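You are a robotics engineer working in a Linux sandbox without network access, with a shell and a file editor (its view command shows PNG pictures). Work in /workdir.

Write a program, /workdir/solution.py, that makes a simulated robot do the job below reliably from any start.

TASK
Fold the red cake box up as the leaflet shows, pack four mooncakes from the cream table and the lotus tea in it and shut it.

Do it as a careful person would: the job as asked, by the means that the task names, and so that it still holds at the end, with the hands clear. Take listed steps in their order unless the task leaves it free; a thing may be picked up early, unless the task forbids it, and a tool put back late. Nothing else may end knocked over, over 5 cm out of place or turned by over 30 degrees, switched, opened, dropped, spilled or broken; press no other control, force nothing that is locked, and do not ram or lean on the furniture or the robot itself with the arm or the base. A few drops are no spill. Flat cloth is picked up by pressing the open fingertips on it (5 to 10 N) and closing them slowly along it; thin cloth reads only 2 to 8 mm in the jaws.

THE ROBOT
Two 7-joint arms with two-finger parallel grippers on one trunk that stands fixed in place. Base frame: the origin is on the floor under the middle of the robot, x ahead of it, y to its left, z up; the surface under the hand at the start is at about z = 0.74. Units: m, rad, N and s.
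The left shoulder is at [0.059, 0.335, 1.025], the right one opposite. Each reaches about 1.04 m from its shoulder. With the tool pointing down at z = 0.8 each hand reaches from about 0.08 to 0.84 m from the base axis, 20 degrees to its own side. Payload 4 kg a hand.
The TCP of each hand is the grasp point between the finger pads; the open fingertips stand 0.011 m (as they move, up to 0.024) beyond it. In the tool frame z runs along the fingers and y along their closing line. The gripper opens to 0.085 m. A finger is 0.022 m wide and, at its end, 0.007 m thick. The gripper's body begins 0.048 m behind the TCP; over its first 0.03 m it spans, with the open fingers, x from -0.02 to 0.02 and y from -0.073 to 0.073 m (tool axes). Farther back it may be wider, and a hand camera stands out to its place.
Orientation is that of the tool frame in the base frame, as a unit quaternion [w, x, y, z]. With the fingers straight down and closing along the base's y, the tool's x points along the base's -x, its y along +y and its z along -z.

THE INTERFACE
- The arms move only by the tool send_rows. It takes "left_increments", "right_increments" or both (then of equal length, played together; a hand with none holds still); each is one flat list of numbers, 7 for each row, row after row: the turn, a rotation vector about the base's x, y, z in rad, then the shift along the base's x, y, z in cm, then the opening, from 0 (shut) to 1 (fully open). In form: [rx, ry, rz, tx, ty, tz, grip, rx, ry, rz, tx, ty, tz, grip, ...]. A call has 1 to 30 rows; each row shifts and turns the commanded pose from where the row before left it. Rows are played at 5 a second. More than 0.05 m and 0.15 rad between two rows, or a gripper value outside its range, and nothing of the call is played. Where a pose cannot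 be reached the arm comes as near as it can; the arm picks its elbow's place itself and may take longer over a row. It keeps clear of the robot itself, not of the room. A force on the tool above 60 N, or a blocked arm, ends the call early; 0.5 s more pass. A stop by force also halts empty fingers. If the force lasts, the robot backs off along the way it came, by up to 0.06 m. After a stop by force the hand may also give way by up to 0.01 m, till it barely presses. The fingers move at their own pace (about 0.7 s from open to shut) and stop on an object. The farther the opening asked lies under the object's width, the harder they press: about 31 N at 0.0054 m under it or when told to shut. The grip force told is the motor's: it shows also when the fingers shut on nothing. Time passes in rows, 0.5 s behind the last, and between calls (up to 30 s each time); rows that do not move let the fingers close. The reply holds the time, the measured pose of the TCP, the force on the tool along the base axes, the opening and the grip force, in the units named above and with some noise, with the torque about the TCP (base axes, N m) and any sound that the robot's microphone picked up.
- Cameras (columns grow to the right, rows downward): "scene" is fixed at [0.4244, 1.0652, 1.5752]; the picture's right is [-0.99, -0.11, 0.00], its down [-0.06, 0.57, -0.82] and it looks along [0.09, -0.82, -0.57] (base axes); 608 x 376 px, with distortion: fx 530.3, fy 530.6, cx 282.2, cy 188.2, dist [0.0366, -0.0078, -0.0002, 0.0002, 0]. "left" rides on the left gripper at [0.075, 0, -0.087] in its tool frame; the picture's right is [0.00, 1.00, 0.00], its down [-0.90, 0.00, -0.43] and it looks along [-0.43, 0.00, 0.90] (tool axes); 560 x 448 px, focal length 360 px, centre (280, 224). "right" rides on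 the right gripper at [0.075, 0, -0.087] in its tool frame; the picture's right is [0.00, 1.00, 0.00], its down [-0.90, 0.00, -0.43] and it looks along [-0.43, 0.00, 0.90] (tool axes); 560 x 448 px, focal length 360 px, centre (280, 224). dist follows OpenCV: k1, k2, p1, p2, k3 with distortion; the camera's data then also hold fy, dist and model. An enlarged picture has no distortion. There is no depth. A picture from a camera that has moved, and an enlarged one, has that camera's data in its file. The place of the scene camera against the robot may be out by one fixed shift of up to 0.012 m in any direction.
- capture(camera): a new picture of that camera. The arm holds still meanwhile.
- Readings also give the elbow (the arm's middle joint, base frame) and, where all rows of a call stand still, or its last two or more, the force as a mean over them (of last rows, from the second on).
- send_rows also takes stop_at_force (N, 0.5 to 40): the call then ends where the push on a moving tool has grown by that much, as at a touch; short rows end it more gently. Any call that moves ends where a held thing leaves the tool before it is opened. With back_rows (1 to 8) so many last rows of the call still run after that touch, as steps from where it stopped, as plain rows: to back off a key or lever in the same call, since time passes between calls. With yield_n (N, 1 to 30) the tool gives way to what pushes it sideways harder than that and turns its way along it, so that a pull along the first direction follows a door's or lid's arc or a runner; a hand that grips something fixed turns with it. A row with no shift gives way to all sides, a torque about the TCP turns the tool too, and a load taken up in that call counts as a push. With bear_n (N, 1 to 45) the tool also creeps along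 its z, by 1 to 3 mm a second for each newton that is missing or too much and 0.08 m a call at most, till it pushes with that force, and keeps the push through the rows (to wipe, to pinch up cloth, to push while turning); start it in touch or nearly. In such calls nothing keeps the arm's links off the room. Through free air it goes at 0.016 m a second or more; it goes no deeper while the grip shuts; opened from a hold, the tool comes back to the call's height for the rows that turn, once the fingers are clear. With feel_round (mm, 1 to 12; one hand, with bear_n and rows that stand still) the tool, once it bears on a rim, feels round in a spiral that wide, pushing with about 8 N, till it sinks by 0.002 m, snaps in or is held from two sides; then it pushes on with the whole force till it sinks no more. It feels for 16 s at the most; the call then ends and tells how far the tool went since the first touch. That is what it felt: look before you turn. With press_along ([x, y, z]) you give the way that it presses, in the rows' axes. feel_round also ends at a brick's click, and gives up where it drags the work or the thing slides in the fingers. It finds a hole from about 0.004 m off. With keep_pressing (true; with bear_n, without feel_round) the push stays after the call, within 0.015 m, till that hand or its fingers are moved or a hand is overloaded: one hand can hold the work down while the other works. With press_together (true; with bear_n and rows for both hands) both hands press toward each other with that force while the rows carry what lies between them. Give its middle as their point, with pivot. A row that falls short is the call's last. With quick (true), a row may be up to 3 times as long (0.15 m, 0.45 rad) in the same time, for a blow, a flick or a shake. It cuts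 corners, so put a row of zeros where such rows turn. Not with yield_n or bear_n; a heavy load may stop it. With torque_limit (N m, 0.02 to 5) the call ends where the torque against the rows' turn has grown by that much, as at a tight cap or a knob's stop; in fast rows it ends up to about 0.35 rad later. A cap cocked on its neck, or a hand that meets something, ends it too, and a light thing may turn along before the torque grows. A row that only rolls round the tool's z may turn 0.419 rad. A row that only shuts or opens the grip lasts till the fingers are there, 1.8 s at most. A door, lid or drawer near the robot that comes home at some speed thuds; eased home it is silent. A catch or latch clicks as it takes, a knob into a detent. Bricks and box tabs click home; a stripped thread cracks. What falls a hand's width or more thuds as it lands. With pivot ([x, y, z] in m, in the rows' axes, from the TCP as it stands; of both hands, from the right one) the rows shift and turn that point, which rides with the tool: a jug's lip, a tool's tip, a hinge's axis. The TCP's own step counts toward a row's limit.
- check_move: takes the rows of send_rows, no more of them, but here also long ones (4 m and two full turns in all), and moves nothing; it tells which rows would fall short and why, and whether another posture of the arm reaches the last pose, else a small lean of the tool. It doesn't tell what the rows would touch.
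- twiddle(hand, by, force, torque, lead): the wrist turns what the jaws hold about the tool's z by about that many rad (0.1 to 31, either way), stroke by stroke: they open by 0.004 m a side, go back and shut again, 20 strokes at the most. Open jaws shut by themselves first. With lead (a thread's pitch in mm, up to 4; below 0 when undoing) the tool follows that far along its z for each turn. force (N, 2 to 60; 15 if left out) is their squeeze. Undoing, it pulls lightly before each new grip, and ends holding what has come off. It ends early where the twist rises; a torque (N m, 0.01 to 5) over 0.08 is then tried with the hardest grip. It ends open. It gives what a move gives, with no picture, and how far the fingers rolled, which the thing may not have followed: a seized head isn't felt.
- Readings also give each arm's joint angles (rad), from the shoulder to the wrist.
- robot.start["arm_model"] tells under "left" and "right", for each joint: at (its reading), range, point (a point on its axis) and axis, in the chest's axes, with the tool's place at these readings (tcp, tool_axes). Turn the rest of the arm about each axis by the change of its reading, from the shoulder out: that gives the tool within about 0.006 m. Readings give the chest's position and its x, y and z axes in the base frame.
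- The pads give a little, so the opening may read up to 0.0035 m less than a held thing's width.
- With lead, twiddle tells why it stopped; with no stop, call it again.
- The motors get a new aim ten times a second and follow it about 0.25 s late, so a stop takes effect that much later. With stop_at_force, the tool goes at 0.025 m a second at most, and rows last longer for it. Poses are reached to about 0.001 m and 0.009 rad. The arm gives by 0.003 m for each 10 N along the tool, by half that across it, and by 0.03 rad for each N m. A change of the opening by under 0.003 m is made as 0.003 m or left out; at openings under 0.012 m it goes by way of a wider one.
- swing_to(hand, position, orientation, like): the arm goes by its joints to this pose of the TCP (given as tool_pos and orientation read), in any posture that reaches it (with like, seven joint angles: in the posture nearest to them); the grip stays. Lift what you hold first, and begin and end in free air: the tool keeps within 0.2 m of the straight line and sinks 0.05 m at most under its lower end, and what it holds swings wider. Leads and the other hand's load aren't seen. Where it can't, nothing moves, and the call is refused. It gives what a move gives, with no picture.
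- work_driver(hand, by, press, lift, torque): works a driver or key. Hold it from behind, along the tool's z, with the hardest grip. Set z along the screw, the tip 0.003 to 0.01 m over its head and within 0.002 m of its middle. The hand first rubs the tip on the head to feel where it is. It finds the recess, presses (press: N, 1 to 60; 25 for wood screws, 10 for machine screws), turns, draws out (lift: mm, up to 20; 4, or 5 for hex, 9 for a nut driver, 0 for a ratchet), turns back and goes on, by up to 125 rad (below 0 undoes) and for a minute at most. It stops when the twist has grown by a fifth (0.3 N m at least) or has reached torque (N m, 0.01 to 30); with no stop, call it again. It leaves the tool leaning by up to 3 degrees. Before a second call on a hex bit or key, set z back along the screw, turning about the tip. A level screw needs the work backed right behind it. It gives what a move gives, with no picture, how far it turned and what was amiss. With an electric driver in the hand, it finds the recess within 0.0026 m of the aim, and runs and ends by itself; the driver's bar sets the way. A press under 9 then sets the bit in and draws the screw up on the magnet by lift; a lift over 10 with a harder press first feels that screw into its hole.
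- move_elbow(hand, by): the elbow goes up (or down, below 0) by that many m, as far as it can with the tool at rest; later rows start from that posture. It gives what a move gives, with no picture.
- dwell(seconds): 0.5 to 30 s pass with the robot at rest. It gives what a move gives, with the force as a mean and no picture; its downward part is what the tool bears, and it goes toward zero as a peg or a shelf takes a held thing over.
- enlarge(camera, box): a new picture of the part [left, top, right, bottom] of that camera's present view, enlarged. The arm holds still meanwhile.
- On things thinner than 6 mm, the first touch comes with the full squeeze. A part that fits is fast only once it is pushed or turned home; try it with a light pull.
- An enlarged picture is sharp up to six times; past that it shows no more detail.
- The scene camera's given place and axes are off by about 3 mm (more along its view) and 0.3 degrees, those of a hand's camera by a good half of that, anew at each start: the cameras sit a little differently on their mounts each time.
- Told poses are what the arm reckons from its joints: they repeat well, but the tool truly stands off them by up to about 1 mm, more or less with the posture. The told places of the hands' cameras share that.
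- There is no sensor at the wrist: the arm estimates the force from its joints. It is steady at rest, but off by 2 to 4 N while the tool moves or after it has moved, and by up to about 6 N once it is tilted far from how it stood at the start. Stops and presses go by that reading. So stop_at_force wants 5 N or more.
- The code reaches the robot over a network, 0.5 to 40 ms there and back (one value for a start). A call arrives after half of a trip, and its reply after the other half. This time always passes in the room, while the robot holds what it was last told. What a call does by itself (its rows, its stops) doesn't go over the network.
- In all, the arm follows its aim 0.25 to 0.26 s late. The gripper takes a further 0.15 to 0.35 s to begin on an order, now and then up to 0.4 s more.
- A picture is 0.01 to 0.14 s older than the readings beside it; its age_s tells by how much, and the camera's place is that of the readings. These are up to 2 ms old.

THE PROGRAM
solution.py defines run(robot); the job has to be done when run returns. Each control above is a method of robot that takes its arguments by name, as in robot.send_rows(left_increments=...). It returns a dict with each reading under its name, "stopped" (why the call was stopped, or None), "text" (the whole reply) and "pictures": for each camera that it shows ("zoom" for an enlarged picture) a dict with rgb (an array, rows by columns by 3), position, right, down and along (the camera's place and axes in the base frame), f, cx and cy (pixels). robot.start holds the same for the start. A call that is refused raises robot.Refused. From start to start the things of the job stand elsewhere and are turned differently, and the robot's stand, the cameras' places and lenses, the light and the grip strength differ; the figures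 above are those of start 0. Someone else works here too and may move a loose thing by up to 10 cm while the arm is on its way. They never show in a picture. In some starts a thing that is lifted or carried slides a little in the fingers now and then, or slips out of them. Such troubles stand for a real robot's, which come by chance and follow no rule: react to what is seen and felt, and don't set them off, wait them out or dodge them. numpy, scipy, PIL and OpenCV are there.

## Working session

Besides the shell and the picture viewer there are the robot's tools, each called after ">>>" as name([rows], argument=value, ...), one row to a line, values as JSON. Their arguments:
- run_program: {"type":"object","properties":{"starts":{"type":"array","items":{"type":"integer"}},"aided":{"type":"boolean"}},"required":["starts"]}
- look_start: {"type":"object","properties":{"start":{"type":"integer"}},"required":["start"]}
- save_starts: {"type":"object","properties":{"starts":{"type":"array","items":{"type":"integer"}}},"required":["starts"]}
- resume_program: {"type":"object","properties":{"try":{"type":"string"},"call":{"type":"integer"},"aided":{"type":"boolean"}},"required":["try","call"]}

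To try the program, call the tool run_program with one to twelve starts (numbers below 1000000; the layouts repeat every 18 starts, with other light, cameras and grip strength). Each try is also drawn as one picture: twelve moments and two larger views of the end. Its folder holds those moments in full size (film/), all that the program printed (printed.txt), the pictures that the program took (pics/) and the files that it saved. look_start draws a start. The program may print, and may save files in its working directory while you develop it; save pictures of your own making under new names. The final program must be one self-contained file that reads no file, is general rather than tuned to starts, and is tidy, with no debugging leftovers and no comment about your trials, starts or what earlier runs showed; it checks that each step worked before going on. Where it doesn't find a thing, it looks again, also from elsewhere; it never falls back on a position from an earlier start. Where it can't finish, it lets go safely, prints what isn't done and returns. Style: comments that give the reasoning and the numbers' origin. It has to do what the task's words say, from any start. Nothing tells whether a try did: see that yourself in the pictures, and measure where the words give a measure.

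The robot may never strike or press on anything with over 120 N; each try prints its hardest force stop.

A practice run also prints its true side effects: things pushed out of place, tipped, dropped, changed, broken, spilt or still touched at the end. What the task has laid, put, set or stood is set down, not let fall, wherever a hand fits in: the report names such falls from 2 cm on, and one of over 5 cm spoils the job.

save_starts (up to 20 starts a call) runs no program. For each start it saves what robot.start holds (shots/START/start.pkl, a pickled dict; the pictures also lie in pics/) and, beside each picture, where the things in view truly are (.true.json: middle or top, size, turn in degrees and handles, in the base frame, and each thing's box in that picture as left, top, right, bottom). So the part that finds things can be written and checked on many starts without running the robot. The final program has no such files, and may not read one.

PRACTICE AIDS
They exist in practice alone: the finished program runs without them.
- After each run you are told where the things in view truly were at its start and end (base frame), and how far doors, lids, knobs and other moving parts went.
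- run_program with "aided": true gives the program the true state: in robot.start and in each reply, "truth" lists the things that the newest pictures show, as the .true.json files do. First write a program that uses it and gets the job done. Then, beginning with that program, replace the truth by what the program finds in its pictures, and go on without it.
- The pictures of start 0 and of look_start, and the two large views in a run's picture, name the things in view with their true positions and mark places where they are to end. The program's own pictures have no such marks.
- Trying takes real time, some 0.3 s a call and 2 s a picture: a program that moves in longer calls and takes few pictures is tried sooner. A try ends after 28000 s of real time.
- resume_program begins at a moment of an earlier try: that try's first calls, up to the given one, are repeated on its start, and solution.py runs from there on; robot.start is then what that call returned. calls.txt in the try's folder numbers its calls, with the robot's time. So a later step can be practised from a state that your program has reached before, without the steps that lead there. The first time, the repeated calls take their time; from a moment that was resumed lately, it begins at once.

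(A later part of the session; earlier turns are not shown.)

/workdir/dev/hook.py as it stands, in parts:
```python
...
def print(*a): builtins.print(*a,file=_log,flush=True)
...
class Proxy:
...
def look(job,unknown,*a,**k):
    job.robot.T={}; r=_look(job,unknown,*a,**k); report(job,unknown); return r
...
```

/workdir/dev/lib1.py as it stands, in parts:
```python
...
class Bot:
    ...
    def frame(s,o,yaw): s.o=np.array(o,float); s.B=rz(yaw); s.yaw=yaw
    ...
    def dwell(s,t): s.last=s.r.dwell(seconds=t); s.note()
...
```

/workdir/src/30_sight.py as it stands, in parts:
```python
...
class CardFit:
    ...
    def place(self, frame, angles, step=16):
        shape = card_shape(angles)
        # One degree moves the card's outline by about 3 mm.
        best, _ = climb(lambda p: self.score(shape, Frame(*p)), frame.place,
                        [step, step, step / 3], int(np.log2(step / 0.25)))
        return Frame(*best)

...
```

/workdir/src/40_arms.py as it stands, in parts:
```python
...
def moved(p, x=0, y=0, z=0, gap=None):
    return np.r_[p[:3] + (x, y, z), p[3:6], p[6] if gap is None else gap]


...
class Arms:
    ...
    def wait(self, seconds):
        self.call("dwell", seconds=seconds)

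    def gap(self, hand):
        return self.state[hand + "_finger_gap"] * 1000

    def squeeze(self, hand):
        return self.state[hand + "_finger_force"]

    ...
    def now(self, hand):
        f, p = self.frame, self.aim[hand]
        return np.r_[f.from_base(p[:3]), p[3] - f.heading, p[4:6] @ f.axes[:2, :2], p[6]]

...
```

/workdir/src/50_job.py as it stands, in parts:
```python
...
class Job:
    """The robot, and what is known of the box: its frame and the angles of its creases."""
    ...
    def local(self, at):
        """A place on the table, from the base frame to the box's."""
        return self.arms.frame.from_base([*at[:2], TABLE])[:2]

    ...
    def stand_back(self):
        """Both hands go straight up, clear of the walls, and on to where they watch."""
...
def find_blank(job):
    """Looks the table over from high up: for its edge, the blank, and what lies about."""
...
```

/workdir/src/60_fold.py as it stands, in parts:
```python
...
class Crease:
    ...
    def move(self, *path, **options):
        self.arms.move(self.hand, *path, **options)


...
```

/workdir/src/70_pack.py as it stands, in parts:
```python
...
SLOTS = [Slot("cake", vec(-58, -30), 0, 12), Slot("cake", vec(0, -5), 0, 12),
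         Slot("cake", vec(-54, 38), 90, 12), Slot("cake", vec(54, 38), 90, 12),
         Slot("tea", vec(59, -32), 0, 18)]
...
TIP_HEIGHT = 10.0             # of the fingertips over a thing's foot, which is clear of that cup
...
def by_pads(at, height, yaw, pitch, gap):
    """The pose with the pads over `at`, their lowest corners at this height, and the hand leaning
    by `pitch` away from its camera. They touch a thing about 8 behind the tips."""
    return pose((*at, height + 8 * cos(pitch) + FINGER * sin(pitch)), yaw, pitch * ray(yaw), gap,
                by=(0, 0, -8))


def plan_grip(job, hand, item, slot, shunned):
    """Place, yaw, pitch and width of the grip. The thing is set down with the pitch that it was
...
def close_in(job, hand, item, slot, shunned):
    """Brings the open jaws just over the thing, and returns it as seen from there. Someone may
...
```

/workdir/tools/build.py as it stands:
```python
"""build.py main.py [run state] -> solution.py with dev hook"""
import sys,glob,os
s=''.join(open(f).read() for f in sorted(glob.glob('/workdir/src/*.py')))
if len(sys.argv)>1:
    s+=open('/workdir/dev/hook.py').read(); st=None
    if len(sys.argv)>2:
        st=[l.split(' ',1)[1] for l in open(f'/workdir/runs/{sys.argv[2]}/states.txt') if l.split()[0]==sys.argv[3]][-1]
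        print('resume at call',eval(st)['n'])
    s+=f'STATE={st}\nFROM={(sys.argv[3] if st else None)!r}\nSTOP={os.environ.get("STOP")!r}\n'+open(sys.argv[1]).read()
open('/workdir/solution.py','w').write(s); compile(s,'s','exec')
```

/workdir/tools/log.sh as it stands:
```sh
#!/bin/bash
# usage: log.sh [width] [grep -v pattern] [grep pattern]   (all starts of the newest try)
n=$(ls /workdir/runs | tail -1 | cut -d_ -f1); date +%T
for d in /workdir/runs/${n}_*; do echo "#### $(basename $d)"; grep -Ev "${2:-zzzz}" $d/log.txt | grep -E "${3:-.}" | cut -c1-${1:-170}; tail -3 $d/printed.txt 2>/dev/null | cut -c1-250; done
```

```bash
cd /workdir; for d in runs/076_*; do echo "$(basename $d) $(grep -m1 -o 'g0.0/[0-9]*' $d/log.txt) $(grep '   grip' $d/log.txt | grep -v 47.8: | sed 's/   grip//' | tr '\n' '|')"; done; grep -h jawcam runs/076_*/log.txt | awk '{print $2,$5}' | sort | uniq -c | tr '\n' ';'; echo; ls runs | grep -E "07[1-4]"; cat dev/g5.py; cut -c1-200 runs/074*/log.txt | head -50
```

```text
076_start0 g0.0/21
g0.0/21  46.8: 47.7 5.0, 47.7 5.1| 46.8: 47.7 2.2, 47.7 2.9| 46.8: 47.1 9.7, 47.1 1.3| 46.8: 47.1 11.8, 48.0 3.0|
076_start10 g0.0/30
g0.0/31  46.8: 47.2 2.7, 47.2 1.8| 46.8: 47.6 2.8, 47.6 1.8| 46.8: 46.7 14.3, 47.2 0.0| 46.4: 46.4 1.6, 46.7 1.8| 46.8: 47.6 2.2, 47.6 3.0| 37.8: 40.0 18.5, 40.0 18.7|
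076_start12 g0.0/16
g0.0/16  46.8: 50.3 0.2, 47.7 0.9| 46.4: 47.7 2.0, 47.7 3.3| 46.8: 47.1 5.0, 47.7 1.2| 46.8: 48.1 1.3, 48.1 1.7| 46.8: 47.7 1.0, 47.7 1.6|
076_start13 g0.0/11
g0.0/11  46.8: 48.0 1.7, 48.0 2.0| 46.8: 48.0 1.4, 48.0 1.5| 46.8: 48.0 2.4, 48.0 2.3| 46.8: 48.0 2.7, 47.5 1.9|
076_start14 g0.0/17
g0.0/18  46.8: 47.5 2.3, 47.5 2.0| 46.8: 47.1 4.9, 47.1 3.4| 46.8: 47.9 1.9, 47.9 1.6| 46.8: 47.5 5.5, 47.1 1.2|
076_start15 g0.0/28
g0.0/28  46.8: 47.7 2.6, 47.7 2.0| 46.8: 44.0 21.2, 47.2 1.7| 46.8: 44.5 27.1, 48.0 0.1| 46.4: 46.7 0.9, 46.7 1.9| 46.8: 44.0 25.6, 46.7 0.5| 46.4: 46.1 15.5, 46.4 0.2| 46.0: 44.5 28.0, 46.4 0.8| 46.8: 46.7 0.0, 46.7 0.1| 46.4: 46.7 0.4, 46.7 0.4| 46.0: 46.4 1.2, 46.4 1.0| 46.8: 46.7 0.2, 46.7 0.1| 46.4: 46.7 0.1, 46.7 0.1| 46.0: 46.4 1.4, 46.4 1.1|
076_start16 g0.0/36
g0.0/35  46.8: 48.0 3.2, 48.0 3.0| 46.8: 48.0 2.8, 48.0 2.8| 46.8: 47.6 3.5, 47.6 3.1| 46.8: 44.8 32.9, 48.4 0.1| 46.4: 47.2 2.4, 47.2 1.9| 37.8: 40.0 16.7, 40.0 16.7|
076_start4 g0.0/27
g0.0/26 
076_start5 g0.0/26
g0.0/26 
076_start7 g0.0/19
g0.0/19  46.8: 47.6 4.4, 48.1 1.3| 46.8: 48.1 3.3, 48.1 2.6| 46.8: 47.6 2.3, 47.6 2.5| 46.8: 45.5 23.0, 48.1 3.3| 37.8: 40.0 18.5, 40.0 18.4|
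076_start8 g0.0/17
g0.0/17  46.8: 47.9 2.8, 47.9 2.3| 46.8: 47.2 5.7, 47.5 0.6| 46.4: 47.5 2.0, 47.5 1.9| 46.8: 46.8 12.0, 47.5 1.3| 46.8: 47.5 6.7, 47.2 0.9| 46.4: 47.2 2.0, 47.2 2.4|
076_start9 g0.0/16
g0.0/16  46.8: 47.9 2.8, 47.9 2.8| 46.8: 47.9 2.3, 47.9 2.8| 46.8: 47.6 1.7, 47.6 1.7| 46.8: 47.9 3.1, 47.9 2.0| 37.8: 40.1 17.1, 40.1 16.9| 46.8: 47.6 1.2, 47.6 1.1|
      1 cake 0.00;      1 cake 0.70;      1 cake 0.86;      1 cake 0.90;      1 cake 0.93;      2 cake 0.94;      2 cake 0.96;      1 cake 0.99;     31 cake 1.00;      1 tea 0.52;      1 tea 0.73;      2 tea 0.76;      1 tea 0.91;      1 tea 0.94;      1 tea 0.96;      1 tea 0.98;      1 tea 1.00;
071_start12
072_start12
073_start10
073_start12
073_start14
073_start16
073_start5
073_start8
074_start11
074_start16
074_start5
074_start8
def run(robot):
    job=Job(Proxy(robot)); arms=job.arms; find_blank(job); job.look({})
    rng=np.random.default_rng(int(abs(arms.frame.place[0])*1000))
    n=int(rng.integers(3))
    for item in [i for i in job.items if i.kind=='cake']:
        h='left' if job.local(item.at)[1]>0 else 'right'
        def rd(): return '%.1f/%.1f%s'%(arms.gap(h),arms.squeeze(h),'*' if arms.state['stopped'] else '')
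        def dw(): arms.wait(.5); return rd()
        try:
            item=close_in(job,h,item,SLOTS[0]); at,yaw,pitch,width=plan_grip(job,h,item,SLOTS[0]); n+=1
            for k,dy in enumerate((0,-50,50)):
                n+=1; out=[]
                low=by_pads(at,TIP_HEIGHT,yaw+dy,pitch,width+26)
                arms.move(h,moved(low,z=30)); arms.move(h,low,stop_at_force=6)
                g=(47.6,47.1,46.6)[n%3]
                for rep in range(3):
                    arms.move(h,moved(low,gap=(56,51,56)[rep]),moved(low,gap=(56,51,56)[rep])); arms.move(h,moved(low,gap=g)); out+=[rd(),dw(),'|']
                if arms.squeeze(h)>0.6:
                    p=moved(low,gap=g); q=moved(p,z=30,x=-40); q[3]+=30
                    try: arms.move(h,moved(p,z=30),q,moved(p,z=30),step=25); out+=['carried',rd()]
                    except Trouble as e: out+=['LOST',rd()]
                    arms.move(h,moved(p,z=5),p,step=15)
                print('G',h[0],k,g,*out)
                arms.move(h,*[moved(low,gap=width+14)]*2,moved(low,z=40,gap=width+14))
        except Trouble as e: print('TR',e); arms.move(h,*[moved(arms.now(h),gap=75)]*3)
        job.stand_back()
   blank [521.3  52.1   3.2] 0.9775462457633717
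look #9 t=10 p6 [522.1  51.3   3. ] err[0.1 2.3 0. ]
   item 120 cake [ 46.4 237.3] -4 (52, 52, 27) 0.95 yaw 172 pitch 0 err[ 1.  -0.3]
   item 35 cake [ 45.1 237.3] 16 (52, 52, 27) 1.00 yaw 172 pitch 0 err[-0.3 -0.3]
   !! #26 t=28.7 ['stopped in row 1 (left hand): the held thing left the tool; the commanded pose is now the measured one']
G l 0 47.6 48.5/1.1 48.5/1.7 | 45.5/15.3 50.5/0.1 | 46.5/17.9 48.5/1.3 | carried 48.5/1.0
G l 1 47.1 47.9/2.0 47.9/1.2 | 47.9/1.3 47.9/1.9 | 47.9/2.1 47.9/1.7 | carried 47.9/1.6
G l 2 46.6 46.9/6.8 47.9/2.3 | 47.5/3.2 47.5/3.5 | 47.5/4.4 56.8/0.0 |
   item 120 cake [-109.1  251. ] 0 (52, 52, 27) 1.00 yaw 171 pitch 0 err[ 1.  -0.7]
   item 35 cake [-109.8  250.7] 15 (52, 52, 27) 1.07 yaw 171 pitch 0 err[ 0.3 -1.1]
G l 0 47.1 47.9/2.0 47.9/1.8 | 47.9/2.2 47.9/1.8 | 47.9/1.7 47.9/2.6 | carried 47.9/1.6
G l 1 46.6 47.5/3.4 47.5/3.5 | 47.9/3.4 47.9/2.9 | 47.2/7.5 50.2/0.1 |
G l 2 47.6 47.9/0.6 47.9/1.2 | 48.5/0.7 48.5/0.5 | 47.9/0.5 47.9/1.1 | carried 47.9/0.9
   item 120 cake [  -3.1 -454.3] 7 (52, 52, 27) 0.99 yaw -191 pitch 0 err[0.8 1.5]
   item 35 cake [  -4.2 -454. ] 12 (52, 52, 27) 0.90 yaw -191 pitch 0 err[-0.3  1.7]
G r 0 46.6 47.5/3.1 47.5/3.4 | 47.9/3.1 47.9/2.8 | 47.9/2.4 47.9/2.2 | carried 47.9/2.2
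G r 1 47.6 47.9/0.0 48.5/1.5 | 45.5/15.5 48.5/1.4 | 48.5/1.4 48.5/1.8 | carried 48.5/1.3
G r 2 47.1 47.9/1.6 47.9/1.8 | 47.9/2.1 47.9/1.5 | 45.9/18.5 49.2/0.2 |
   item 120 cake [ 181.7 -388.5] 43 (52, 52, 27) 0.90 yaw -182 pitch 3 err[-0.1  0.8]
   item 35 cake [ 181.7 -388.3] 43 (52, 52, 27) 0.97 yaw -182 pitch 2 err[-0.1  1. ]
G r 0 47.6 48.5/1.3 48.5/0.9 | 45.5/14.5 48.5/1.3 | 48.5/2.0 48.5/2.1 | carried 47.9/1.2
G r 1 47.1 47.9/1.8 47.9/1.6 | 47.9/1.6 47.9/1.9 | 47.9/1.8 47.9/2.1 | carried 47.9/1.9
G r 2 46.6 46.9/6.8 47.9/2.3 | 47.5/1.8 47.5/2.1 | 47.5/1.7 47.5/2.4 | carried 47.5/2.3
   blank [526.1 -36.    3. ] 0.9769926715574487
look #9 t=10 p6 [526.8 -33.5   2.8] err[ 0.8 -0.5 -0.2]
   item 120 cake [ 42. 286.] 31 (52, 52, 27) 0.97 yaw 168 pitch 0 err[ 2.7 -1.7]
   item 35 cake [ 41.3 285.9] 30 (52, 52, 27) 1.06 yaw 168 pitch 0 err[ 2.  -1.9]
G l 0 47.6 48.4/1.0 48.4/1.4 | 48.4/0.7 48.4/0.7 | 48.0/2.1 48.0/2.4 | carried 48.0/1.9
G l 1 47.1 48.0/3.0 48.0/3.2 | 44.4/25.3 47.6/0.9 | 47.6/0.6 47.6/0.4 |
G l 2 46.6 47.6/2.8 47.6/3.4 | 47.2/3.4 47.2/3.3 | 43.6/28.2 46.8/0.1 |
   item 120 cake [-81.9 319.2] 52 (52, 52, 27) 1.09 yaw 169 pitch 0 err[ 2.3 -1.7]
   item 35 cake [-83.  319.6] 30 (52, 52, 27) 1.08 yaw 169 pitch 0 err[ 1.1 -1.3]
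   !! #66 t=82.9 ['stopped in row 1 (left hand): the held thing left the tool; the commanded pose is now the measured one']
G l 0 47.1 48.0/2.9 48.0/3.4 | 47.2/0.0 47.2/0.1 | 47.2/0.1 47.2/0.2 |
G l 1 46.6 47.6/0.8 47.6/1.6 | 47.2/2.3 47.2/2.1 | 47.6/1.6 47.6/1.2 | carried 47.6/1.3
G l 2 47.6 47.6/1.1 47.6/0.9 | 48.0/0.8 48.0/0.5 | 47.6/0.2 47.6/0.5 |
   item 120 cake [ 175.8 -395.2] 22 (52, 52, 27) 0.91 yaw -190 pitch 2 err[-2.  -0.5]
   item 35 cake [ 175.5 -394.8] 19 (52, 52, 27) 1.02 yaw -190 pitch 1 err[-2.4 -0.1]
   !! #117 t=148.0 ['stopped in row 1 (right hand): the held thing left the tool; the commanded pose is now the measured one']
G r 0 46.6 47.2/5.9 47.2/6.1 | 47.2/5.9 47.2/5.7 | 43.2/26.5 46.0/2.6 | carried 46.0/1.6
G r 1 47.6 47.6/0.7 47.6/1.1 | 47.6/0.1 47.6/0.2 | 47.6/0.2 47.6/0.6 |
G r 2 47.1 47.6/0.7 47.6/0.7 | 48.0/0.5 48.0/0.4 | 47.2/1.2 47.2/1.2 | carried 47.2/1.8
   item 120 cake [ 194.6 -278.4] 48 (52, 52, 27) 0.92 yaw -180 pitch 5 err[-1.   0.1]
   item 35 cake [ 194.4 -278.1] 0 (52, 52, 27) 1.04 yaw -180 pitch 5 err[-1.3  0.4]
G r 0 47.6 48.4/1.0 48.4/1.5 | 48.0/2.2 48.0/2.5 | 48.4/1.7 48.4/1.7 | carried 48.4/1.6
G r 1 47.1 48.0/2.1 48.0/1.7 | 44.0/25.8 47.6/0.8 | 47.6/0.3 47.6/0.5 |
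G r 2 46.6 47.6/4.0 47.6/4.2 | 47.6/4.2 47.6/4.2 | 47.6/3.2 47.6/4.0 | carried 47.6/4.3
   blank [582.5  48.6  -4.8] 0.9809087209771696
look #9 t=10 p6 [584.   46.6  -4.9] err[ 1.  -0.4  0.1]
   item 120 cake [-40.7 330.8] 35 (52, 52, 27) 0.91 yaw 190 pitch 0 err[-1.2  0.7]
```

```bash
cd /workdir; for f in 1 2 3 4; do echo "--g$f"; cut -c1-210 dev/g$f.py | head -22; done 2>/dev/null | head -90
```

```text
--g1
def run(robot):
    job=Job(Proxy(robot)); arms=job.arms; find_blank(job); arms.frame=Frame(); job.robot.T={}
    cakes=[i for i in job.items if i.kind=='cake' and i.at[0]<760]
    def rd(h): return '%.1f/%.1f'%(arms.gap(h),arms.squeeze(h))
    for k,item in enumerate(cakes[:3]):
        h='left' if item.at[1]>0 else 'right'; yaw=180*SIDE[h]
        arms.travel({h:by_pads(item.at,300,yaw,0,74)}); arms.move(h,by_pads(item.at,80,yaw,0,74))
        item=min(job.note_items(job.view(h)),key=lambda o:np.linalg.norm(o.at-item.at))
        low=by_pads(item.at,14.5,yaw,0,74); arms.move(h,low); print('cake',k,h,terr(job,item))
        def to(g,n=1):
            try: arms.call('send_rows',**{h+'_increments':arms.increments(h,[arms.to_base(moved(low,gap=g))]*n)})
            except Trouble as e: print(e)
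            return rd(h)+('*' if arms.state['stopped'] else '')
        def probe(g,frm=56):
            to(frm); a=to(g); arms.wait(1); return '%.1f: %s %s'%(g,a,rd(h))
        if k==0: print(' | '.join(probe(g) for g in (51,50,49,48,50,47,50,46,50,49,48)))
        if k==1:
            arms.move(h,*[moved(low,gap=51.8)]*4,*[moved(low,gap=46.8)]*5); print('old',rd(h))
            print(' | '.join(probe(g) for g in (51,50,49,48)))
        if k==2: print(' | '.join(probe(g,f) for g,f in ((49,74),(51,56),(50,56),(48,74),(51,56),(50,56))))
        to(74); arms.move(h,by_pads(item.at,80,yaw,0,74)); job.view(h); arms.travel({h:by_pads(item.at,330,yaw,0,74)})
--g2
def run(robot):
    job=Job(Proxy(robot)); arms=job.arms; find_blank(job); arms.frame=Frame(); job.robot.T={}
    cakes=sorted([i for i in job.items if i.kind=='cake' and i.at[0]<760],key=lambda i:(i.at[1]>0,i.at[0]))
    def rd(h): return '%.1f/%.1f'%(arms.gap(h),arms.squeeze(h))
    for k,item in enumerate(cakes):
        h='left' if item.at[1]>0 else 'right'; yaw=182*SIDE[h]
        arms.travel({h:by_pads(item.at,300,yaw,0,74)})
        for _ in range(3):
            arms.move(h,by_pads(item.at,150,yaw,0,74)); arms.move(h,by_pads(item.at,80,yaw,0,74))
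            item=min([o for o in job.note_items(job.view(h)) if o.kind=='cake'],key=lambda o:np.linalg.norm(o.at-item.at))
        low=by_pads(item.at,14.5,yaw,0,74); arms.move(h,low); print('cake',k,h,terr(job,item))
        def to(*gs):
            t=arms.state['clock']
            arms.call('send_rows',**{h+'_increments':arms.increments(h,[arms.to_base(moved(low,gap=g)) for g in gs])})
            if arms.state['stopped']: arms.take_aim(h,yaw,gs[-1])
            return '%.1f: %s'%(gs[-1],rd(h))+('*' if arms.state['stopped'] else '')+' (%.1fs)'%(arms.state['clock']-t)
        def dw(): arms.wait(.5); return rd(h)
        if k in(0,2):
            for g in (46.8,45.3,43.8)[:3-k//2]:
                print(to(*[g+5]*4,*[g]*5),to(g) if arms.state['stopped'] else '',dw(),dw())
        else:
            for g in (46.8,45.8,44.8,46.8):
--g3
def run(robot):
    job=Job(Proxy(robot,301)); arms=job.arms; h='right'; arms.take_aim(h,-182,74); low=arms.now(h)
    def rd(): return '%.1f/%.1f'%(arms.gap(h),arms.squeeze(h))
    def to(p,*gs):
        arms.call('send_rows',**{h+'_increments':arms.increments(h,[arms.to_base(moved(p,gap=g)) for g in gs])})
        if arms.state['stopped']: arms.take_aim(h,-182,gs[-1])
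        return rd()+('*' if arms.state['stopped'] else '')
    def dw(): arms.wait(.5); return rd()
    for k,base in enumerate((moved(low,x=-2),np.r_[627,-343,low[2:]])):
        if k: arms.move(h,moved(arms.now(h),gap=74),moved(arms.now(h),z=60,gap=74),moved(base,z=60),moved(base,z=10))
        for z in (9,6,4,2,1,0,-1,-2,-3):
            p=moved(base,z=z); to(p,58,58)
            a=to(p,46.3); print(k,'tip %.1f'%arms.tip(h)[2],a,dw(),dw())
    to(p,74); arms.move(h,moved(p,z=60))
--g4
def run(robot):
    job=Job(Proxy(robot)); arms=job.arms; find_blank(job); job.look({})
    rng=np.random.default_rng(int(abs(arms.frame.place[0])*1000))
    n=int(rng.integers(2))
    for item in sorted(job.items,key=lambda i:i.kind!='tea'):
        h='left' if job.local(item.at)[1]>0 else 'right'
        def rd(): return '%.1f/%.1f%s'%(arms.gap(h),arms.squeeze(h),'*' if arms.state['stopped'] else '')
        def dw(): arms.wait(.5); return rd()
        try:
            item=close_in(job,h,item,SLOTS[0]); at,yaw,pitch,width=plan_grip(job,h,item,SLOTS[0])
            for k,dy in enumerate((0,-50,50) if item.kind=='cake' else (0,)):
                off=rng.choice([-3,0,3]); n+=1
                low=by_pads(at+off*ray(yaw+dy+90),TIP_HEIGHT,yaw+dy,pitch,width+26)
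                arms.move(h,moved(low,z=30)); arms.move(h,low,stop_at_force=6)
                g=width-SQUASH
                if n%2: arms.move(h,*[moved(low,gap=width+7)]*3,*[moved(low,gap=g)]*4); out=[rd()]
                else:
                    out=[]
                    for x in (width+10.5,width+4.2,width+1,g): arms.move(h,moved(low,gap=x)); out.append(rd())
                print('G',h[0],item.kind,k,'A' if n%2 else 'B','off',off,*out,'|',dw(),dw())
                arms.move(h,*[moved(low,gap=width+14)]*2,moved(low,z=40,gap=width+14)); arms.move(h,moved(low,z=40,gap=0))
                arms.move(h,moved(low,z=40))
```

```bash
cd /workdir; cat > dev/g6.py <<'E'
def run(robot):
    h='left'
    def send(*rows):
        return robot.send_rows(left_increments=[float(x) for g,dz in rows for x in (0,0,0,0,0,dz,g/85)])
    r=send((56,0),(56,0)); t=r['clock']
    c=robot.check_move(left_increments=[0,0,0,0,0,0,56/85]); print(list(c.keys()), c.get('clock'), t, c['text'][:300])
    c=robot.capture(camera='left'); print(list(c.keys())[:30], c.get('clock'), t)
    c=robot.capture(camera='left'); print(c.get('clock'))
    c=robot.dwell(seconds=.5); print(c.get('clock'))
    t=c['clock']
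    for rows in ([(46.8,0)],[(56,0)],[(46.8,.01)],[(56,0)],[(46.8,0)]*2,[(74,0)],[(46.8,0)],[(74,0)],[(46.8,0.01)],[(46.8,0)],[(45.8,0)],[(44.8,0)],[(43.8,0)],[(41.8,0)],[(41.8,0)]):
        r=send(*rows); print(rows,'%.2f'%(r['clock']-t),'%.1f'%(r['left_finger_gap']*1000),[l for l in r['text'].split('\n') if l.strip() and not l.startswith(('left_','right_','chest','clock'))]); t=r['clock']
E
python3 tools/build.py dev/g6.py
```

```text
(no output)
```

>>> run_program(starts=[15], aided=true)

```text
start 15: the program ran to its end; ended at 18 s after 20 calls; force stops 0; side effects: none; picture: runs/077_start15/film.png
truly, at the start (base frame, m): red cake box middle [0.485, 0.026, 0.741], turned 167.0 degrees; mooncake middle [0.574, -0.369, 0.753], turned -9.0 degrees; red cake box inside top [0.484, 0.024, 0.743], turned 167.0 degrees; mooncake middle [0.485, 0.33, 0.753], turned -94.0 degrees; mooncake middle [0.62, 0.336, 0.753], turned -96.0 degrees; mooncake middle [0.406, -0.37, 0.753], turned -49.0 degrees; lotus tea middle [0.694, -0.192, 0.754], turned 121.0 degrees; red cake box right front ear middle [0.383, 0.165, 0.741], turned to -0.0 degrees (shut 90.0, open 0.0); red cake box front wall middle [0.51, 0.133, 0.741], turned to -0.0 degrees (shut 90.0, open 0.0); red cake box wall top middle [0.516, 0.16, 0.741], turned to -0.0 degrees (shut 90.0, open 0.0); red cake box inner wall middle [0.522, 0.186, 0.741], turned to -0.0 degrees (shut 90.0, open 0.0); red cake box lid flap middle [0.412, -0.283, 0.741], turned to 0.0 degrees (shut 90.0, open 0.0); red cake box left lid wing middle [0.552, -0.216, 0.741], turned to 0.0 degrees (shut 90.0, open 0.0); red cake box lid middle [0.435, -0.185, 0.741], turned to 0.0 degrees (shut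 90.0, open 0.0); red cake box right side middle [0.357, 0.055, 0.741], turned to 0.0 degrees (shut 90.0, open 0.0); red cake box back wall middle [0.459, -0.082, 0.741], turned to -0.0 degrees (shut 90.0, open 0.0)
truly, at the end (base frame, m): red cake box middle [0.485, 0.026, 0.741], turned 167.0 degrees; mooncake middle [0.574, -0.369, 0.753], turned -9.0 degrees; red cake box inside top [0.484, 0.024, 0.743], turned 167.0 degrees; mooncake middle [0.485, 0.33, 0.753], turned -94.0 degrees; mooncake middle [0.62, 0.336, 0.753], turned -96.0 degrees; mooncake middle [0.406, -0.37, 0.753], turned -49.0 degrees; lotus tea middle [0.694, -0.192, 0.754], turned 121.0 degrees; red cake box right front ear middle [0.383, 0.165, 0.741], turned to -0.0 degrees (shut 90.0, open 0.0); red cake box front wall middle [0.51, 0.133, 0.741], turned to -0.0 degrees (shut 90.0, open 0.0); red cake box wall top middle [0.516, 0.16, 0.741], turned to -0.0 degrees (shut 90.0, open 0.0); red cake box inner wall middle [0.522, 0.186, 0.741], turned to -0.0 degrees (shut 90.0, open 0.0); red cake box lid flap middle [0.412, -0.283, 0.741], turned to 0.0 degrees (shut 90.0, open 0.0); red cake box left lid wing middle [0.552, -0.216, 0.741], turned to 0.0 degrees (shut 90.0, open 0.0); red cake box lid middle [0.435, -0.185, 0.741], turned to 0.0 degrees (shut 90.0, open 0.0); red cake box right side middle [0.357, 0.055, 0.741], turned to 0.0 degrees (shut 90.0, open 0.0); red cake box back wall middle [0.459, -0.082, 0.741], turned to -0.0 degrees (shut 90.0, open 0.0)
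truly, parts that move: red cake box right front ear turns from 90 (shut) to 0 (open) degrees: -0 at the start, -0 to -0 on the way, -0 at the end; red cake box front wall turns from 90 (shut) to 0 (open) degrees: -0 at the start, -0 to -0 on the way, -0 at the end; red cake box wall top turns from 90 (shut) to 0 (open) degrees: -0 at the start, -0 to -0 on the way, -0 at the end; red cake box inner wall turns from 90 (shut) to 0 (open) degrees: -0 at the start, -0 to -0 on the way, -0 at the end; red cake box lid flap turns from 90 (shut) to 0 (open) degrees: 0 at the start, 0 to 0 on the way, 0 at the end; red cake box left lid wing turns from 90 (shut) to 0 (open) degrees: 0 at the start, 0 to 0 on the way, 0 at the end; red cake box lid turns from 90 (shut) to 0 (open) degrees: 0 at the start, 0 to 0 on the way, 0 at the end; red cake box right side turns from 90 (shut) to 0 (open) degrees: 0 at the start, 0 to 0 on the way, 0 at the end
```

```bash
cd /workdir; tools/log.sh 600
```

```text
18:22:47
#### 077_start15
['stopped', 'text', 'every row is in reach', 'truth', 'pictures'] None 1.3 every row is in reach
['stopped', 'text', 'taken', 'truth', 'pictures'] None 1.3
None
2.4
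[(46.8, 0)] 1.10 47.2 ["left joints allow a turn about the tool's z of: [1.396, -5.934]"]
[(56, 0)] 1.10 56.3 ["left joints allow a turn about the tool's z of: [1.396, -5.934]"]
[(46.8, 0.01)] 1.10 47.2 ["left joints allow a turn about the tool's z of: [1.396, -5.934]"]
[(56, 0)] 1.10 56.3 ["left joints allow a turn about the tool's z of: [1.396, -5.934]"]
[(46.8, 0), (46.8, 0)] 1.40 47.2 ["left joints allow a turn about the tool's z of: [1.396, -5.934]"]
[(74, 0)] 1.30 74.4 ["left joints allow a turn about the tool's z of: [1.396, -5.934]"]
[(46.8, 0)] 1.10 47.2 ["left joints allow a turn about the tool's z of: [1.396, -5.934]"]
[(74, 0)] 1.30 74.4 ["left joints allow a turn about the tool's z of: [1.396, -5.934]"]
[(46.8, 0.01)] 1.30 47.2 ["left joints allow a turn about the tool's z of: [1.396, -5.934]"]
[(46.8, 0)] 0.70 47.2 ["left joints allow a turn about the tool's z of: [1.396, -5.934]"]
[(45.8, 0)] 0.70 47.2 ["left joints allow a turn about the tool's z of: [1.396, -5.934]"]
[(44.8, 0)] 1.20 44.5 ["left joints allow a turn about the tool's z of: [1.396, -5.934]"]
[(43.8, 0)] 0.80 44.5 ["left joints allow a turn about the tool's z of: [1.396, -5.934]"]
[(41.8, 0)] 1.20 41.3 ["left joints allow a turn about the tool's z of: [1.396, -5.934]"]
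[(41.8, 0)] 0.70 41.3 ["left joints allow a turn about the tool's z of: [1.396, -5.934]"]
```

```bash
cd /workdir; cat > dev/g7.py <<'E'
def run(robot):
    job=Job(Proxy(robot)); arms=job.arms; find_blank(job); job.look({})
    rng=np.random.default_rng(int(abs(arms.frame.place[0])*1000))
    for item in [i for i in job.items if i.kind=='cake']:
        h='left' if job.local(item.at)[1]>0 else 'right'
        def rd(): return (round(arms.gap(h),1),round(arms.squeeze(h),1))
        def dw(): arms.wait(.5); return rd()
        try:
            item=close_in(job,h,item,SLOTS[0],[]); at,yaw,pitch,width=plan_grip(job,h,item,SLOTS[0],[])
            for k,dy in enumerate((0,-55,55)):
                low=by_pads(at,TIP_HEIGHT,yaw+dy,pitch,74)
                arms.move(h,moved(low,z=30)); arms.move(h,low,stop_at_force=6)
                for rep in range(14):
                    P='ABCDF'[rng.integers(5)]; g=46.8
                    if P in 'AF': arms.move(h,*[moved(low,gap=56)]*2)
                    if P in 'CD': arms.move(h,moved(low,gap=56)); arms.wait(1)
                    t=arms.state['clock']
                    if P=='D': arms.move(h,moved(low,z=3,gap=g))
                    elif P=='F': arms.move(h,*[moved(low,gap=g)]*2)
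                    else: arms.move(h,moved(low,gap=g))
                    t=arms.state['clock']-t
                    out=[rd(),dw(),dw(),dw()]
                    bad=max(o[1] for o in out)>7 or out[-1][1]<.5
                    print('G',P,h[0],k,rep,'%.1f'%t,int(bad),*['%.1f/%.1f'%o for o in out])
                    arms.move(h,moved(arms.now(h),gap=74)); arms.move(h,low,low,low)
                    if bad: break
                arms.move(h,moved(low,z=40))
        except Trouble as e: print('TR',e); arms.move(h,*[moved(arms.now(h),gap=75)]*3)
        job.stand_back()
E
python3 tools/build.py dev/g7.py
```

```text
(no output)
```

>>> run_program(starts=[15,16,8], aided=true)

```text
start 15: the program ran to its end; ended at 791 s after 679 calls; force stops 0; side effects: none; picture: runs/078_start15/film.png
truly, at the start (base frame, m): red cake box middle [0.485, 0.026, 0.741], turned 167.0 degrees; mooncake middle [0.574, -0.369, 0.753], turned -9.0 degrees; red cake box inside top [0.484, 0.024, 0.743], turned 167.0 degrees; mooncake middle [0.485, 0.33, 0.753], turned -94.0 degrees; mooncake middle [0.62, 0.336, 0.753], turned -96.0 degrees; mooncake middle [0.406, -0.37, 0.753], turned -49.0 degrees; lotus tea middle [0.694, -0.192, 0.754], turned 121.0 degrees; red cake box right front ear middle [0.383, 0.165, 0.741], turned to -0.0 degrees (shut 90.0, open 0.0); red cake box front wall middle [0.51, 0.133, 0.741], turned to -0.0 degrees (shut 90.0, open 0.0); red cake box wall top middle [0.516, 0.16, 0.741], turned to -0.0 degrees (shut 90.0, open 0.0); red cake box inner wall middle [0.522, 0.186, 0.741], turned to -0.0 degrees (shut 90.0, open 0.0); red cake box lid flap middle [0.412, -0.283, 0.741], turned to 0.0 degrees (shut 90.0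, open 0.0); red cake box left lid wing middle [0.552, -0.216, 0.741], turned to 0.0 degrees (shut 90.0, open 0.0); red cake box lid middle [0.435, -0.185, 0.741], turned to 0.0 degrees (shut 90.0, open 0.0); red cake box right side middle [0.357, 0.055, 0.741], turned to 0.0 degrees (shut 90.0, open 0.0); red cake box back wall middle [0.459, -0.082, 0.741], turned to -0.0 degrees (shut 90.0, open 0.0)
truly, at the end (base frame, m): red cake box middle [0.485, 0.026, 0.741], turned 167.0 degrees; mooncake middle [0.576, -0.367, 0.753], turned -11.0 degrees; red cake box inside top [0.484, 0.024, 0.743], turned 167.0 degrees; mooncake middle [0.486, 0.331, 0.753], turned -97.0 degrees; mooncake middle [0.408, -0.368, 0.753], turned -49.0 degrees; lotus tea middle [0.694, -0.192, 0.754], turned 121.0 degrees; red cake box front wall middle [0.51, 0.133, 0.741], turned to -0.0 degrees (shut 90.0, open 0.0); red cake box lid middle [0.435, -0.185, 0.741], turned to 0.0 degrees (shut 90.0, open 0.0); red cake box wall top middle [0.516, 0.16, 0.741], turned to -0.0 degrees (shut 90.0, open 0.0); red cake box lid flap middle [0.412, -0.283, 0.741], turned to 0.0 degrees (shut 90.0, open 0.0); red cake box inner wall middle [0.522, 0.186, 0.741], turned to -0.0 degrees (shut 90.0, open 0.0); red cake box left lid wing middle [0.552, -0.216, 0.741], turned to 0.0 degrees (shut 90.0, open 0.0); red cake box right lid wing middle [0.317, -0.161, 0.741], turned to 0.0 degrees (shut 90.0, open 0.0); red cake box right front ear middle [0.383, 0.165, 0.741], turned to -0.0 degrees (shut 90.0, open 0.0); red cake box left front ear middle [0.637, 0.105, 0.741], turned to -0.0 degrees (shut 90.0, open 0.0); red cake box back wall middle [0.459, -0.082, 0.741], turned to -0.0 degrees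 (shut 90.0, open 0.0)
truly, parts that move: red cake box right front ear turns from 90 (shut) to 0 (open) degrees: -0 at the start, -0 to -0 on the way, -0 at the end; red cake box front wall turns from 90 (shut) to 0 (open) degrees: -0 at the start, -0 to -0 on the way, -0 at the end; red cake box wall top turns from 90 (shut) to 0 (open) degrees: -0 at the start, -0 to -0 on the way, -0 at the end; red cake box inner wall turns from 90 (shut) to 0 (open) degrees: -0 at the start, -0 to -0 on the way, -0 at the end; red cake box lid flap turns from 90 (shut) to 0 (open) degrees: 0 at the start, 0 to 0 on the way, 0 at the end; red cake box left lid wing turns from 90 (shut) to 0 (open) degrees: 0 at the start, 0 to 0 on the way, 0 at the end; red cake box lid turns from 90 (shut) to 0 (open) degrees: 0 at the start, 0 to 0 on the way, 0 at the end; red cake box right side turns from 90 (shut) to 0 (open) degrees: 0 at the start, 0 to 0 on the way, 0 at the end

start 16: the program ran to its end; ended at 713 s after 608 calls; force stops 0; side effects: none; picture: runs/078_start16/film.png
truly, at the start (base frame, m): red cake box middle [0.526, -0.033, 0.741], turned -177.0 degrees; mooncake middle [0.736, -0.302, 0.753], turned 91.0 degrees; red cake box inside top [0.526, -0.035, 0.743], turned -177.0 degrees; mooncake middle [0.427, 0.283, 0.753], turned -94.0 degrees; mooncake middle [0.724, -0.419, 0.753], turned -121.0 degrees; mooncake middle [0.552, 0.256, 0.753], turned -42.0 degrees; lotus tea middle [0.808, -0.228, 0.754], turned -167.0 degrees; red cake box inner wall middle [0.518, 0.131, 0.741], turned to -0.0 degrees (shut 90.0, open 0.0); red cake box wall top middle [0.519, 0.105, 0.741], turned to -0.0 degrees (shut 90.0, open 0.0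); red cake box front wall middle [0.52, 0.077, 0.741], turned to -0.0 degrees (shut 90.0, open 0.0); red cake box lid flap middle [0.542, -0.35, 0.741], turned to 0.0 degrees (shut 90.0, open 0.0); red cake box lid middle [0.537, -0.249, 0.741], turned to 0.0 degrees (shut 90.0, open 0.0); red cake box left front ear middle [0.651, 0.085, 0.741], turned to -0.0 degrees (shut 90.0, open 0.0); red cake box left lid wing middle [0.657, -0.247, 0.741], turned to 0.0 degrees (shut 90.0, open 0.0); red cake box right lid wing middle [0.416, -0.259, 0.741], turned to 0.0 degrees (shut 90.0, open 0.0); red cake box back wall middle [0.531, -0.144, 0.741], turned to -0.0 degrees (shut 90.0, open 0.0)
truly, at the end (base frame, m): red cake box middle [0.526, -0.033, 0.741], turned -177.0 degrees; mooncake middle [0.736, -0.302, 0.753], turned 90.0 degrees; red cake box inside top [0.526, -0.035, 0.743], turned -177.0 degrees; mooncake middle [0.432, 0.285, 0.753], turned -87.0 degrees; mooncake middle [0.725, -0.417, 0.753], turned -122.0 degrees; mooncake middle [0.554, 0.256, 0.753], turned -35.0 degrees; lotus tea middle [0.808, -0.228, 0.754], turned -167.0 degrees; red cake box front wall middle [0.52, 0.077, 0.741], turned to -0.0 degrees (shut 90.0, open 0.0); red cake box lid middle [0.537, -0.249, 0.741], turned to 0.0 degrees (shut 90.0, open 0.0); red cake box lid flap middle [0.542, -0.35, 0.741], turned to 0.0 degrees (shut 90.0, open 0.0); red cake box inner wall middle [0.518, 0.131, 0.741], turned to -0.0 degrees (shut 90.0, open 0.0); red cake box right lid wing middle [0.416, -0.259, 0.741], turned to 0.0 degrees (shut 90.0, open 0.0); red cake box left lid wing middle [0.657, -0.247, 0.741], turned to 0.0 degrees (shut 90.0, open 0.0); red cake box left front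 ear middle [0.651, 0.085, 0.741], turned to -0.0 degrees (shut 90.0, open 0.0); red cake box right front ear middle [0.39, 0.072, 0.741], turned to -0.0 degrees (shut 90.0, open 0.0); red cake box back wall middle [0.531, -0.144, 0.741], turned to -0.0 degrees (shut 90.0, open 0.0)
truly, parts that move: red cake box inner wall turns from 90 (shut) to 0 (open) degrees: -0 at the start, -0 to -0 on the way, -0 at the end; red cake box wall top turns from 90 (shut) to 0 (open) degrees: -0 at the start, -0 to -0 on the way, -0 at the end; red cake box front wall turns from 90 (shut) to 0 (open) degrees: -0 at the start, -0 to -0 on the way, -0 at the end; red cake box lid flap turns from 90 (shut) to 0 (open) degrees: 0 at the start, 0 to 0 on the way, 0 at the end; red cake box lid turns from 90 (shut) to 0 (open) degrees: 0 at the start, 0 to 0 on the way, 0 at the end; red cake box left front ear turns from 90 (shut) to 0 (open) degrees: -0 at the start, -0 to -0 on the way, -0 at the end; red cake box left lid wing turns from 90 (shut) to 0 (open) degrees: 0 at the start, 0 to 0 on the way, 0 at the end; red cake box right lid wing turns from 90 (shut) to 0 (open) degrees: 0 at the start, 0 to 0 on the way, 0 at the end

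start 8: the program ran to its end; ended at 583 s after 493 calls; force stops 0; side effects: none; picture: runs/078_start8/film.png
truly, at the start (base frame, m): red cake box middle [0.483, 0.101, 0.741], turned 144.0 degrees; mooncake middle [0.602, 0.42, 0.753], turned -38.0 degrees; red cake box inside top [0.482, 0.1, 0.743], turned 144.0 degrees; mooncake middle [0.626, -0.343, 0.753], turned -5.0 degrees; mooncake middle [0.53, -0.348, 0.753], turned -8.0 degrees; mooncake middle [0.391, 0.36, 0.753], turned -75.0 degrees; lotus tea middle [0.625, -0.208, 0.754], turned -74.0 degrees; red cake box right front ear middle [0.443, 0.269, 0.741], turned to -0.0 degrees (shut 90.0, open 0.0); red cake box left lid wing middle [0.452, -0.147, 0.741], turned to 0.0 degrees (shut 90.0, open 0.0); red cake box front wall middle [0.547, 0.191, 0.741], turned to -0.0 degrees (shut 90.0, open 0.0); red cake box wall top middle [0.564, 0.213, 0.741], turned to -0.0 degrees (shut 90.0, open 0.0); red cake box inner wall middle [0.579, 0.235, 0.741], turned to -0.0 degrees (shut 90.0, open 0.0); red cake box left back ear middle [0.524, -0.064, 0.741], turned to 0.0 degrees (shut 90.0, open 0.0); red cake box right side middle [0.377, 0.178, 0.741], turned to 0.0 degrees (shut 90.0, open 0.0); red cake box lid middle [0.356, -0.074, 0.741], turned to 0.0 degrees (shut 90.0, open 0.0); red cake box back wall middle [0.418, 0.011, 0.741], turned to -0.0 degrees (shut 90.0, open 0.0)
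truly, at the end (base frame, m): red cake box middle [0.483, 0.101, 0.741], turned 144.0 degrees; mooncake middle [0.605, 0.418, 0.753], turned -37.0 degrees; red cake box inside top [0.482, 0.1, 0.743], turned 144.0 degrees; mooncake middle [0.628, -0.343, 0.753], turned -9.0 degrees; mooncake middle [0.533, -0.347, 0.753], turned -9.0 degrees; mooncake middle [0.394, 0.359, 0.753], turned -79.0 degrees; lotus tea middle [0.625, -0.208, 0.754], turned -74.0 degrees; red cake box front wall middle [0.547, 0.191, 0.741], turned to -0.0 degrees (shut 90.0, open 0.0); red cake box lid middle [0.356, -0.074, 0.741], turned to 0.0 degrees (shut 90.0, open 0.0); red cake box wall top middle [0.564, 0.213, 0.741], turned to -0.0 degrees (shut 90.0, open 0.0); red cake box lid flap middle [0.297, -0.156, 0.741], turned to 0.0 degrees (shut 90.0, open 0.0); red cake box inner wall middle [0.579, 0.235, 0.741], turned to -0.0 degrees (shut 90.0, open 0.0); red cake box left lid wing middle [0.452, -0.147, 0.741], turned to 0.0 degrees (shut 90.0, open 0.0); red cake box right lid wing middle [0.256, -0.006, 0.741], turned to 0.0 degrees (shut 90.0, open 0.0); red cake box left front ear middle [0.654, 0.116, 0.741], turned to -0.0 degrees (shut 90.0, open 0.0); red cake box right front ear middle [0.443, 0.269, 0.741], turned to -0.0 degrees (shut 90.0, open 0.0)
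truly, parts that move: red cake box right front ear turns from 90 (shut) to 0 (open) degrees: -0 at the start, -0 to -0 on the way, -0 at the end; red cake box left lid wing turns from 90 (shut) to 0 (open) degrees: 0 at the start, 0 to 0 on the way, 0 at the end; red cake box front wall turns from 90 (shut) to 0 (open) degrees: -0 at the start, -0 to -0 on the way, -0 at the end; red cake box wall top turns from 90 (shut) to 0 (open) degrees: -0 at the start, -0 to -0 on the way, -0 at the end; red cake box inner wall turns from 90 (shut) to 0 (open) degrees: -0 at the start, -0 to -0 on the way, -0 at the end; red cake box left back ear turns from 90 (shut) to 0 (open) degrees: 0 at the start, 0 to 0 on the way, 0 at the end; red cake box right side turns from 90 (shut) to 0 (open) degrees: 0 at the start, 0 to 0 on the way, 0 at the end; red cake box lid turns from 90 (shut) to 0 (open) degrees: 0 at the start, 0 to 0 on the way, 0 at the end
```

```bash
cd /workdir; cat runs/078_*/log.txt | awk '$1=="G"{n[$2]++; b[$2]+=$7} END{for(k in n) print k,n[k],b[k]}' | sort; for d in runs/078_*; do echo $d; awk '$1=="G" && $7==1' $d/log.txt; done; awk '$1=="G"' runs/078_start15/log.txt | head -30
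```

```text
A 43 3
B 40 4
C 50 9
D 46 8
F 36 3
runs/078_start15
G F l 0 0 1.4 1 43.2/20.0 47.2/0.1 47.2/0.1 47.2/0.0
G D l 1 9 1.2 1 47.2/1.1 47.2/1.0 47.2/0.9 47.2/0.4
G C l 0 0 1.2 1 44.5/25.7 46.7/0.0 46.7/0.2 46.7/0.1
G C l 1 3 1.2 1 47.7/1.2 47.7/1.0 47.7/1.2 47.7/0.4
G B l 2 4 1.2 1 47.7/0.4 47.7/0.0 47.7/0.4 47.7/0.2
G D r 0 1 1.2 1 44.0/23.5 47.2/1.0 47.2/0.7 47.2/1.2
G B r 1 0 1.2 1 45.6/24.9 47.2/1.2 47.2/1.7 47.2/0.6
G C r 0 1 1.2 1 43.2/20.0 46.7/0.1 46.7/0.4 46.7/0.5
runs/078_start16
G C l 0 0 1.2 1 44.0/29.0 47.2/0.0 47.2/1.1 47.2/0.8
G D l 2 3 1.2 1 47.6/0.1 47.6/0.8 47.6/1.2 47.6/0.4
G B l 0 0 1.2 1 44.4/30.5 46.8/0.0 46.8/0.6 46.8/0.8
G D l 1 13 1.2 1 47.6/0.3 47.6/0.5 47.6/1.1 47.6/0.4
G C r 0 0 1.2 1 43.6/26.9 48.4/0.1 48.4/0.0 48.4/0.1
G C r 1 4 1.3 1 47.6/0.4 47.6/0.8 47.6/0.8 47.6/0.4
G C r 0 2 1.3 1 44.0/24.8 47.2/0.6 47.2/0.6 47.2/0.8
G C r 1 0 1.2 1 44.4/29.3 47.2/1.3 47.2/1.6 47.2/1.9
G A r 2 2 1.2 1 44.0/28.0 47.2/0.2 47.2/0.7 47.6/0.6
runs/078_start8
G C l 0 2 1.2 1 43.9/18.0 46.8/0.1 46.8/0.2 46.8/0.0
G B l 2 1 1.2 1 44.3/18.5 46.8/0.1 46.8/0.2 46.8/0.8
G F r 0 5 0.9 1 47.2/9.7 50.8/0.1 47.2/0.7 47.2/1.1
G D r 1 0 1.2 1 44.6/19.9 47.5/1.1 47.5/1.6 47.5/0.9
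G D r 2 0 1.2 1 44.3/16.8 47.2/0.9 47.2/1.5 47.2/1.3
G A r 0 2 1.2 1 43.6/17.1 46.8/0.1 47.2/0.3 47.2/0.2
G F r 1 3 1.5 1 47.5/0.3 47.5/0.9 47.5/1.2 47.5/0.3
G A r 2 5 1.2 1 47.2/0.9 47.2/1.2 47.2/0.5 47.2/0.4
G D l 0 2 1.2 1 47.2/0.1 47.2/0.0 47.2/0.1 47.2/0.0
G D l 2 0 1.2 1 44.6/19.2 49.0/0.1 49.0/0.0 49.0/0.1
G F l 0 0 1.4 1 43.2/20.0 47.2/0.1 47.2/0.1 47.2/0.0
G D l 1 0 1.2 0 47.7/1.4 47.7/1.3 47.7/1.7 47.7/1.4
G C l 1 1 1.2 0 47.7/1.7 47.7/0.9 47.7/0.8 47.7/1.5
G D l 1 2 1.3 0 47.2/1.3 47.2/1.6 47.2/1.5 47.2/1.9
G F l 1 3 1.4 0 47.7/0.7 47.7/1.0 47.7/0.8 47.7/0.8
G A l 1 4 1.2 0 47.7/0.7 47.7/0.8 47.7/1.1 47.7/0.8
G B l 1 5 1.2 0 47.2/1.3 47.2/1.5 47.2/1.7 47.2/1.6
G B l 1 6 1.2 0 47.7/0.9 47.2/1.2 47.2/1.2 47.2/0.7
G C l 1 7 1.2 0 47.7/1.6 47.7/1.1 47.7/1.4 47.7/1.5
G C l 1 8 1.2 0 47.2/1.3 47.2/2.1 47.2/2.0 47.2/1.8
G D l 1 9 1.2 1 47.2/1.1 47.2/1.0 47.2/0.9 47.2/0.4
G D l 2 0 1.2 0 47.7/1.5 47.7/1.2 47.7/1.5 47.7/1.4
G F l 2 1 1.4 0 47.2/2.3 47.2/2.5 47.2/2.2 47.2/1.5
G A l 2 2 1.2 0 47.7/0.5 47.7/0.3 47.7/1.0 47.7/1.2
G D l 2 3 1.3 0 47.7/1.1 47.7/1.0 47.7/0.4 47.7/0.6
G A l 2 4 1.3 0 47.2/1.2 47.2/1.2 47.2/1.5 47.2/1.4
G C l 2 5 1.2 0 47.2/0.3 47.2/1.4 47.2/0.7 47.2/1.4
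G C l 2 6 1.2 0 47.7/1.0 47.7/0.6 47.7/0.9 47.7/0.9
G C l 2 7 1.2 0 47.7/0.5 47.7/0.4 47.7/0.4 47.7/0.7
G C l 2 8 1.2 0 47.2/1.6 47.2/1.9 47.2/1.7 47.2/1.8
G D l 2 9 1.2 0 47.2/1.2 47.2/1.4 47.7/0.9 47.7/1.4
G C l 2 10 1.2 0 47.7/1.0 47.7/0.7 47.7/1.1 47.7/1.0
G F l 2 11 1.4 0 47.2/2.0 47.2/1.2 47.2/1.3 47.2/1.7
G B l 2 12 1.2 0 47.2/1.0 47.2/1.2 47.2/0.7 47.2/1.1
G C l 2 13 1.2 0 47.7/0.5 47.7/0.4 47.7/0.4 47.7/0.7
G C l 0 0 1.2 1 44.5/25.7 46.7/0.0 46.7/0.2 46.7/0.1
G D l 1 0 1.2 0 47.2/2.0 47.2/2.0 47.2/2.1 47.2/1.6
G F l 1 1 1.5 0 47.7/1.6 47.7/1.0 47.7/1.4 47.7/1.2
G C l 1 2 1.3 0 47.2/2.4 47.2/1.9 47.2/1.7 47.2/2.9
G C l 1 3 1.2 1 47.7/1.2 47.7/1.0 47.7/1.2 47.7/0.4
```

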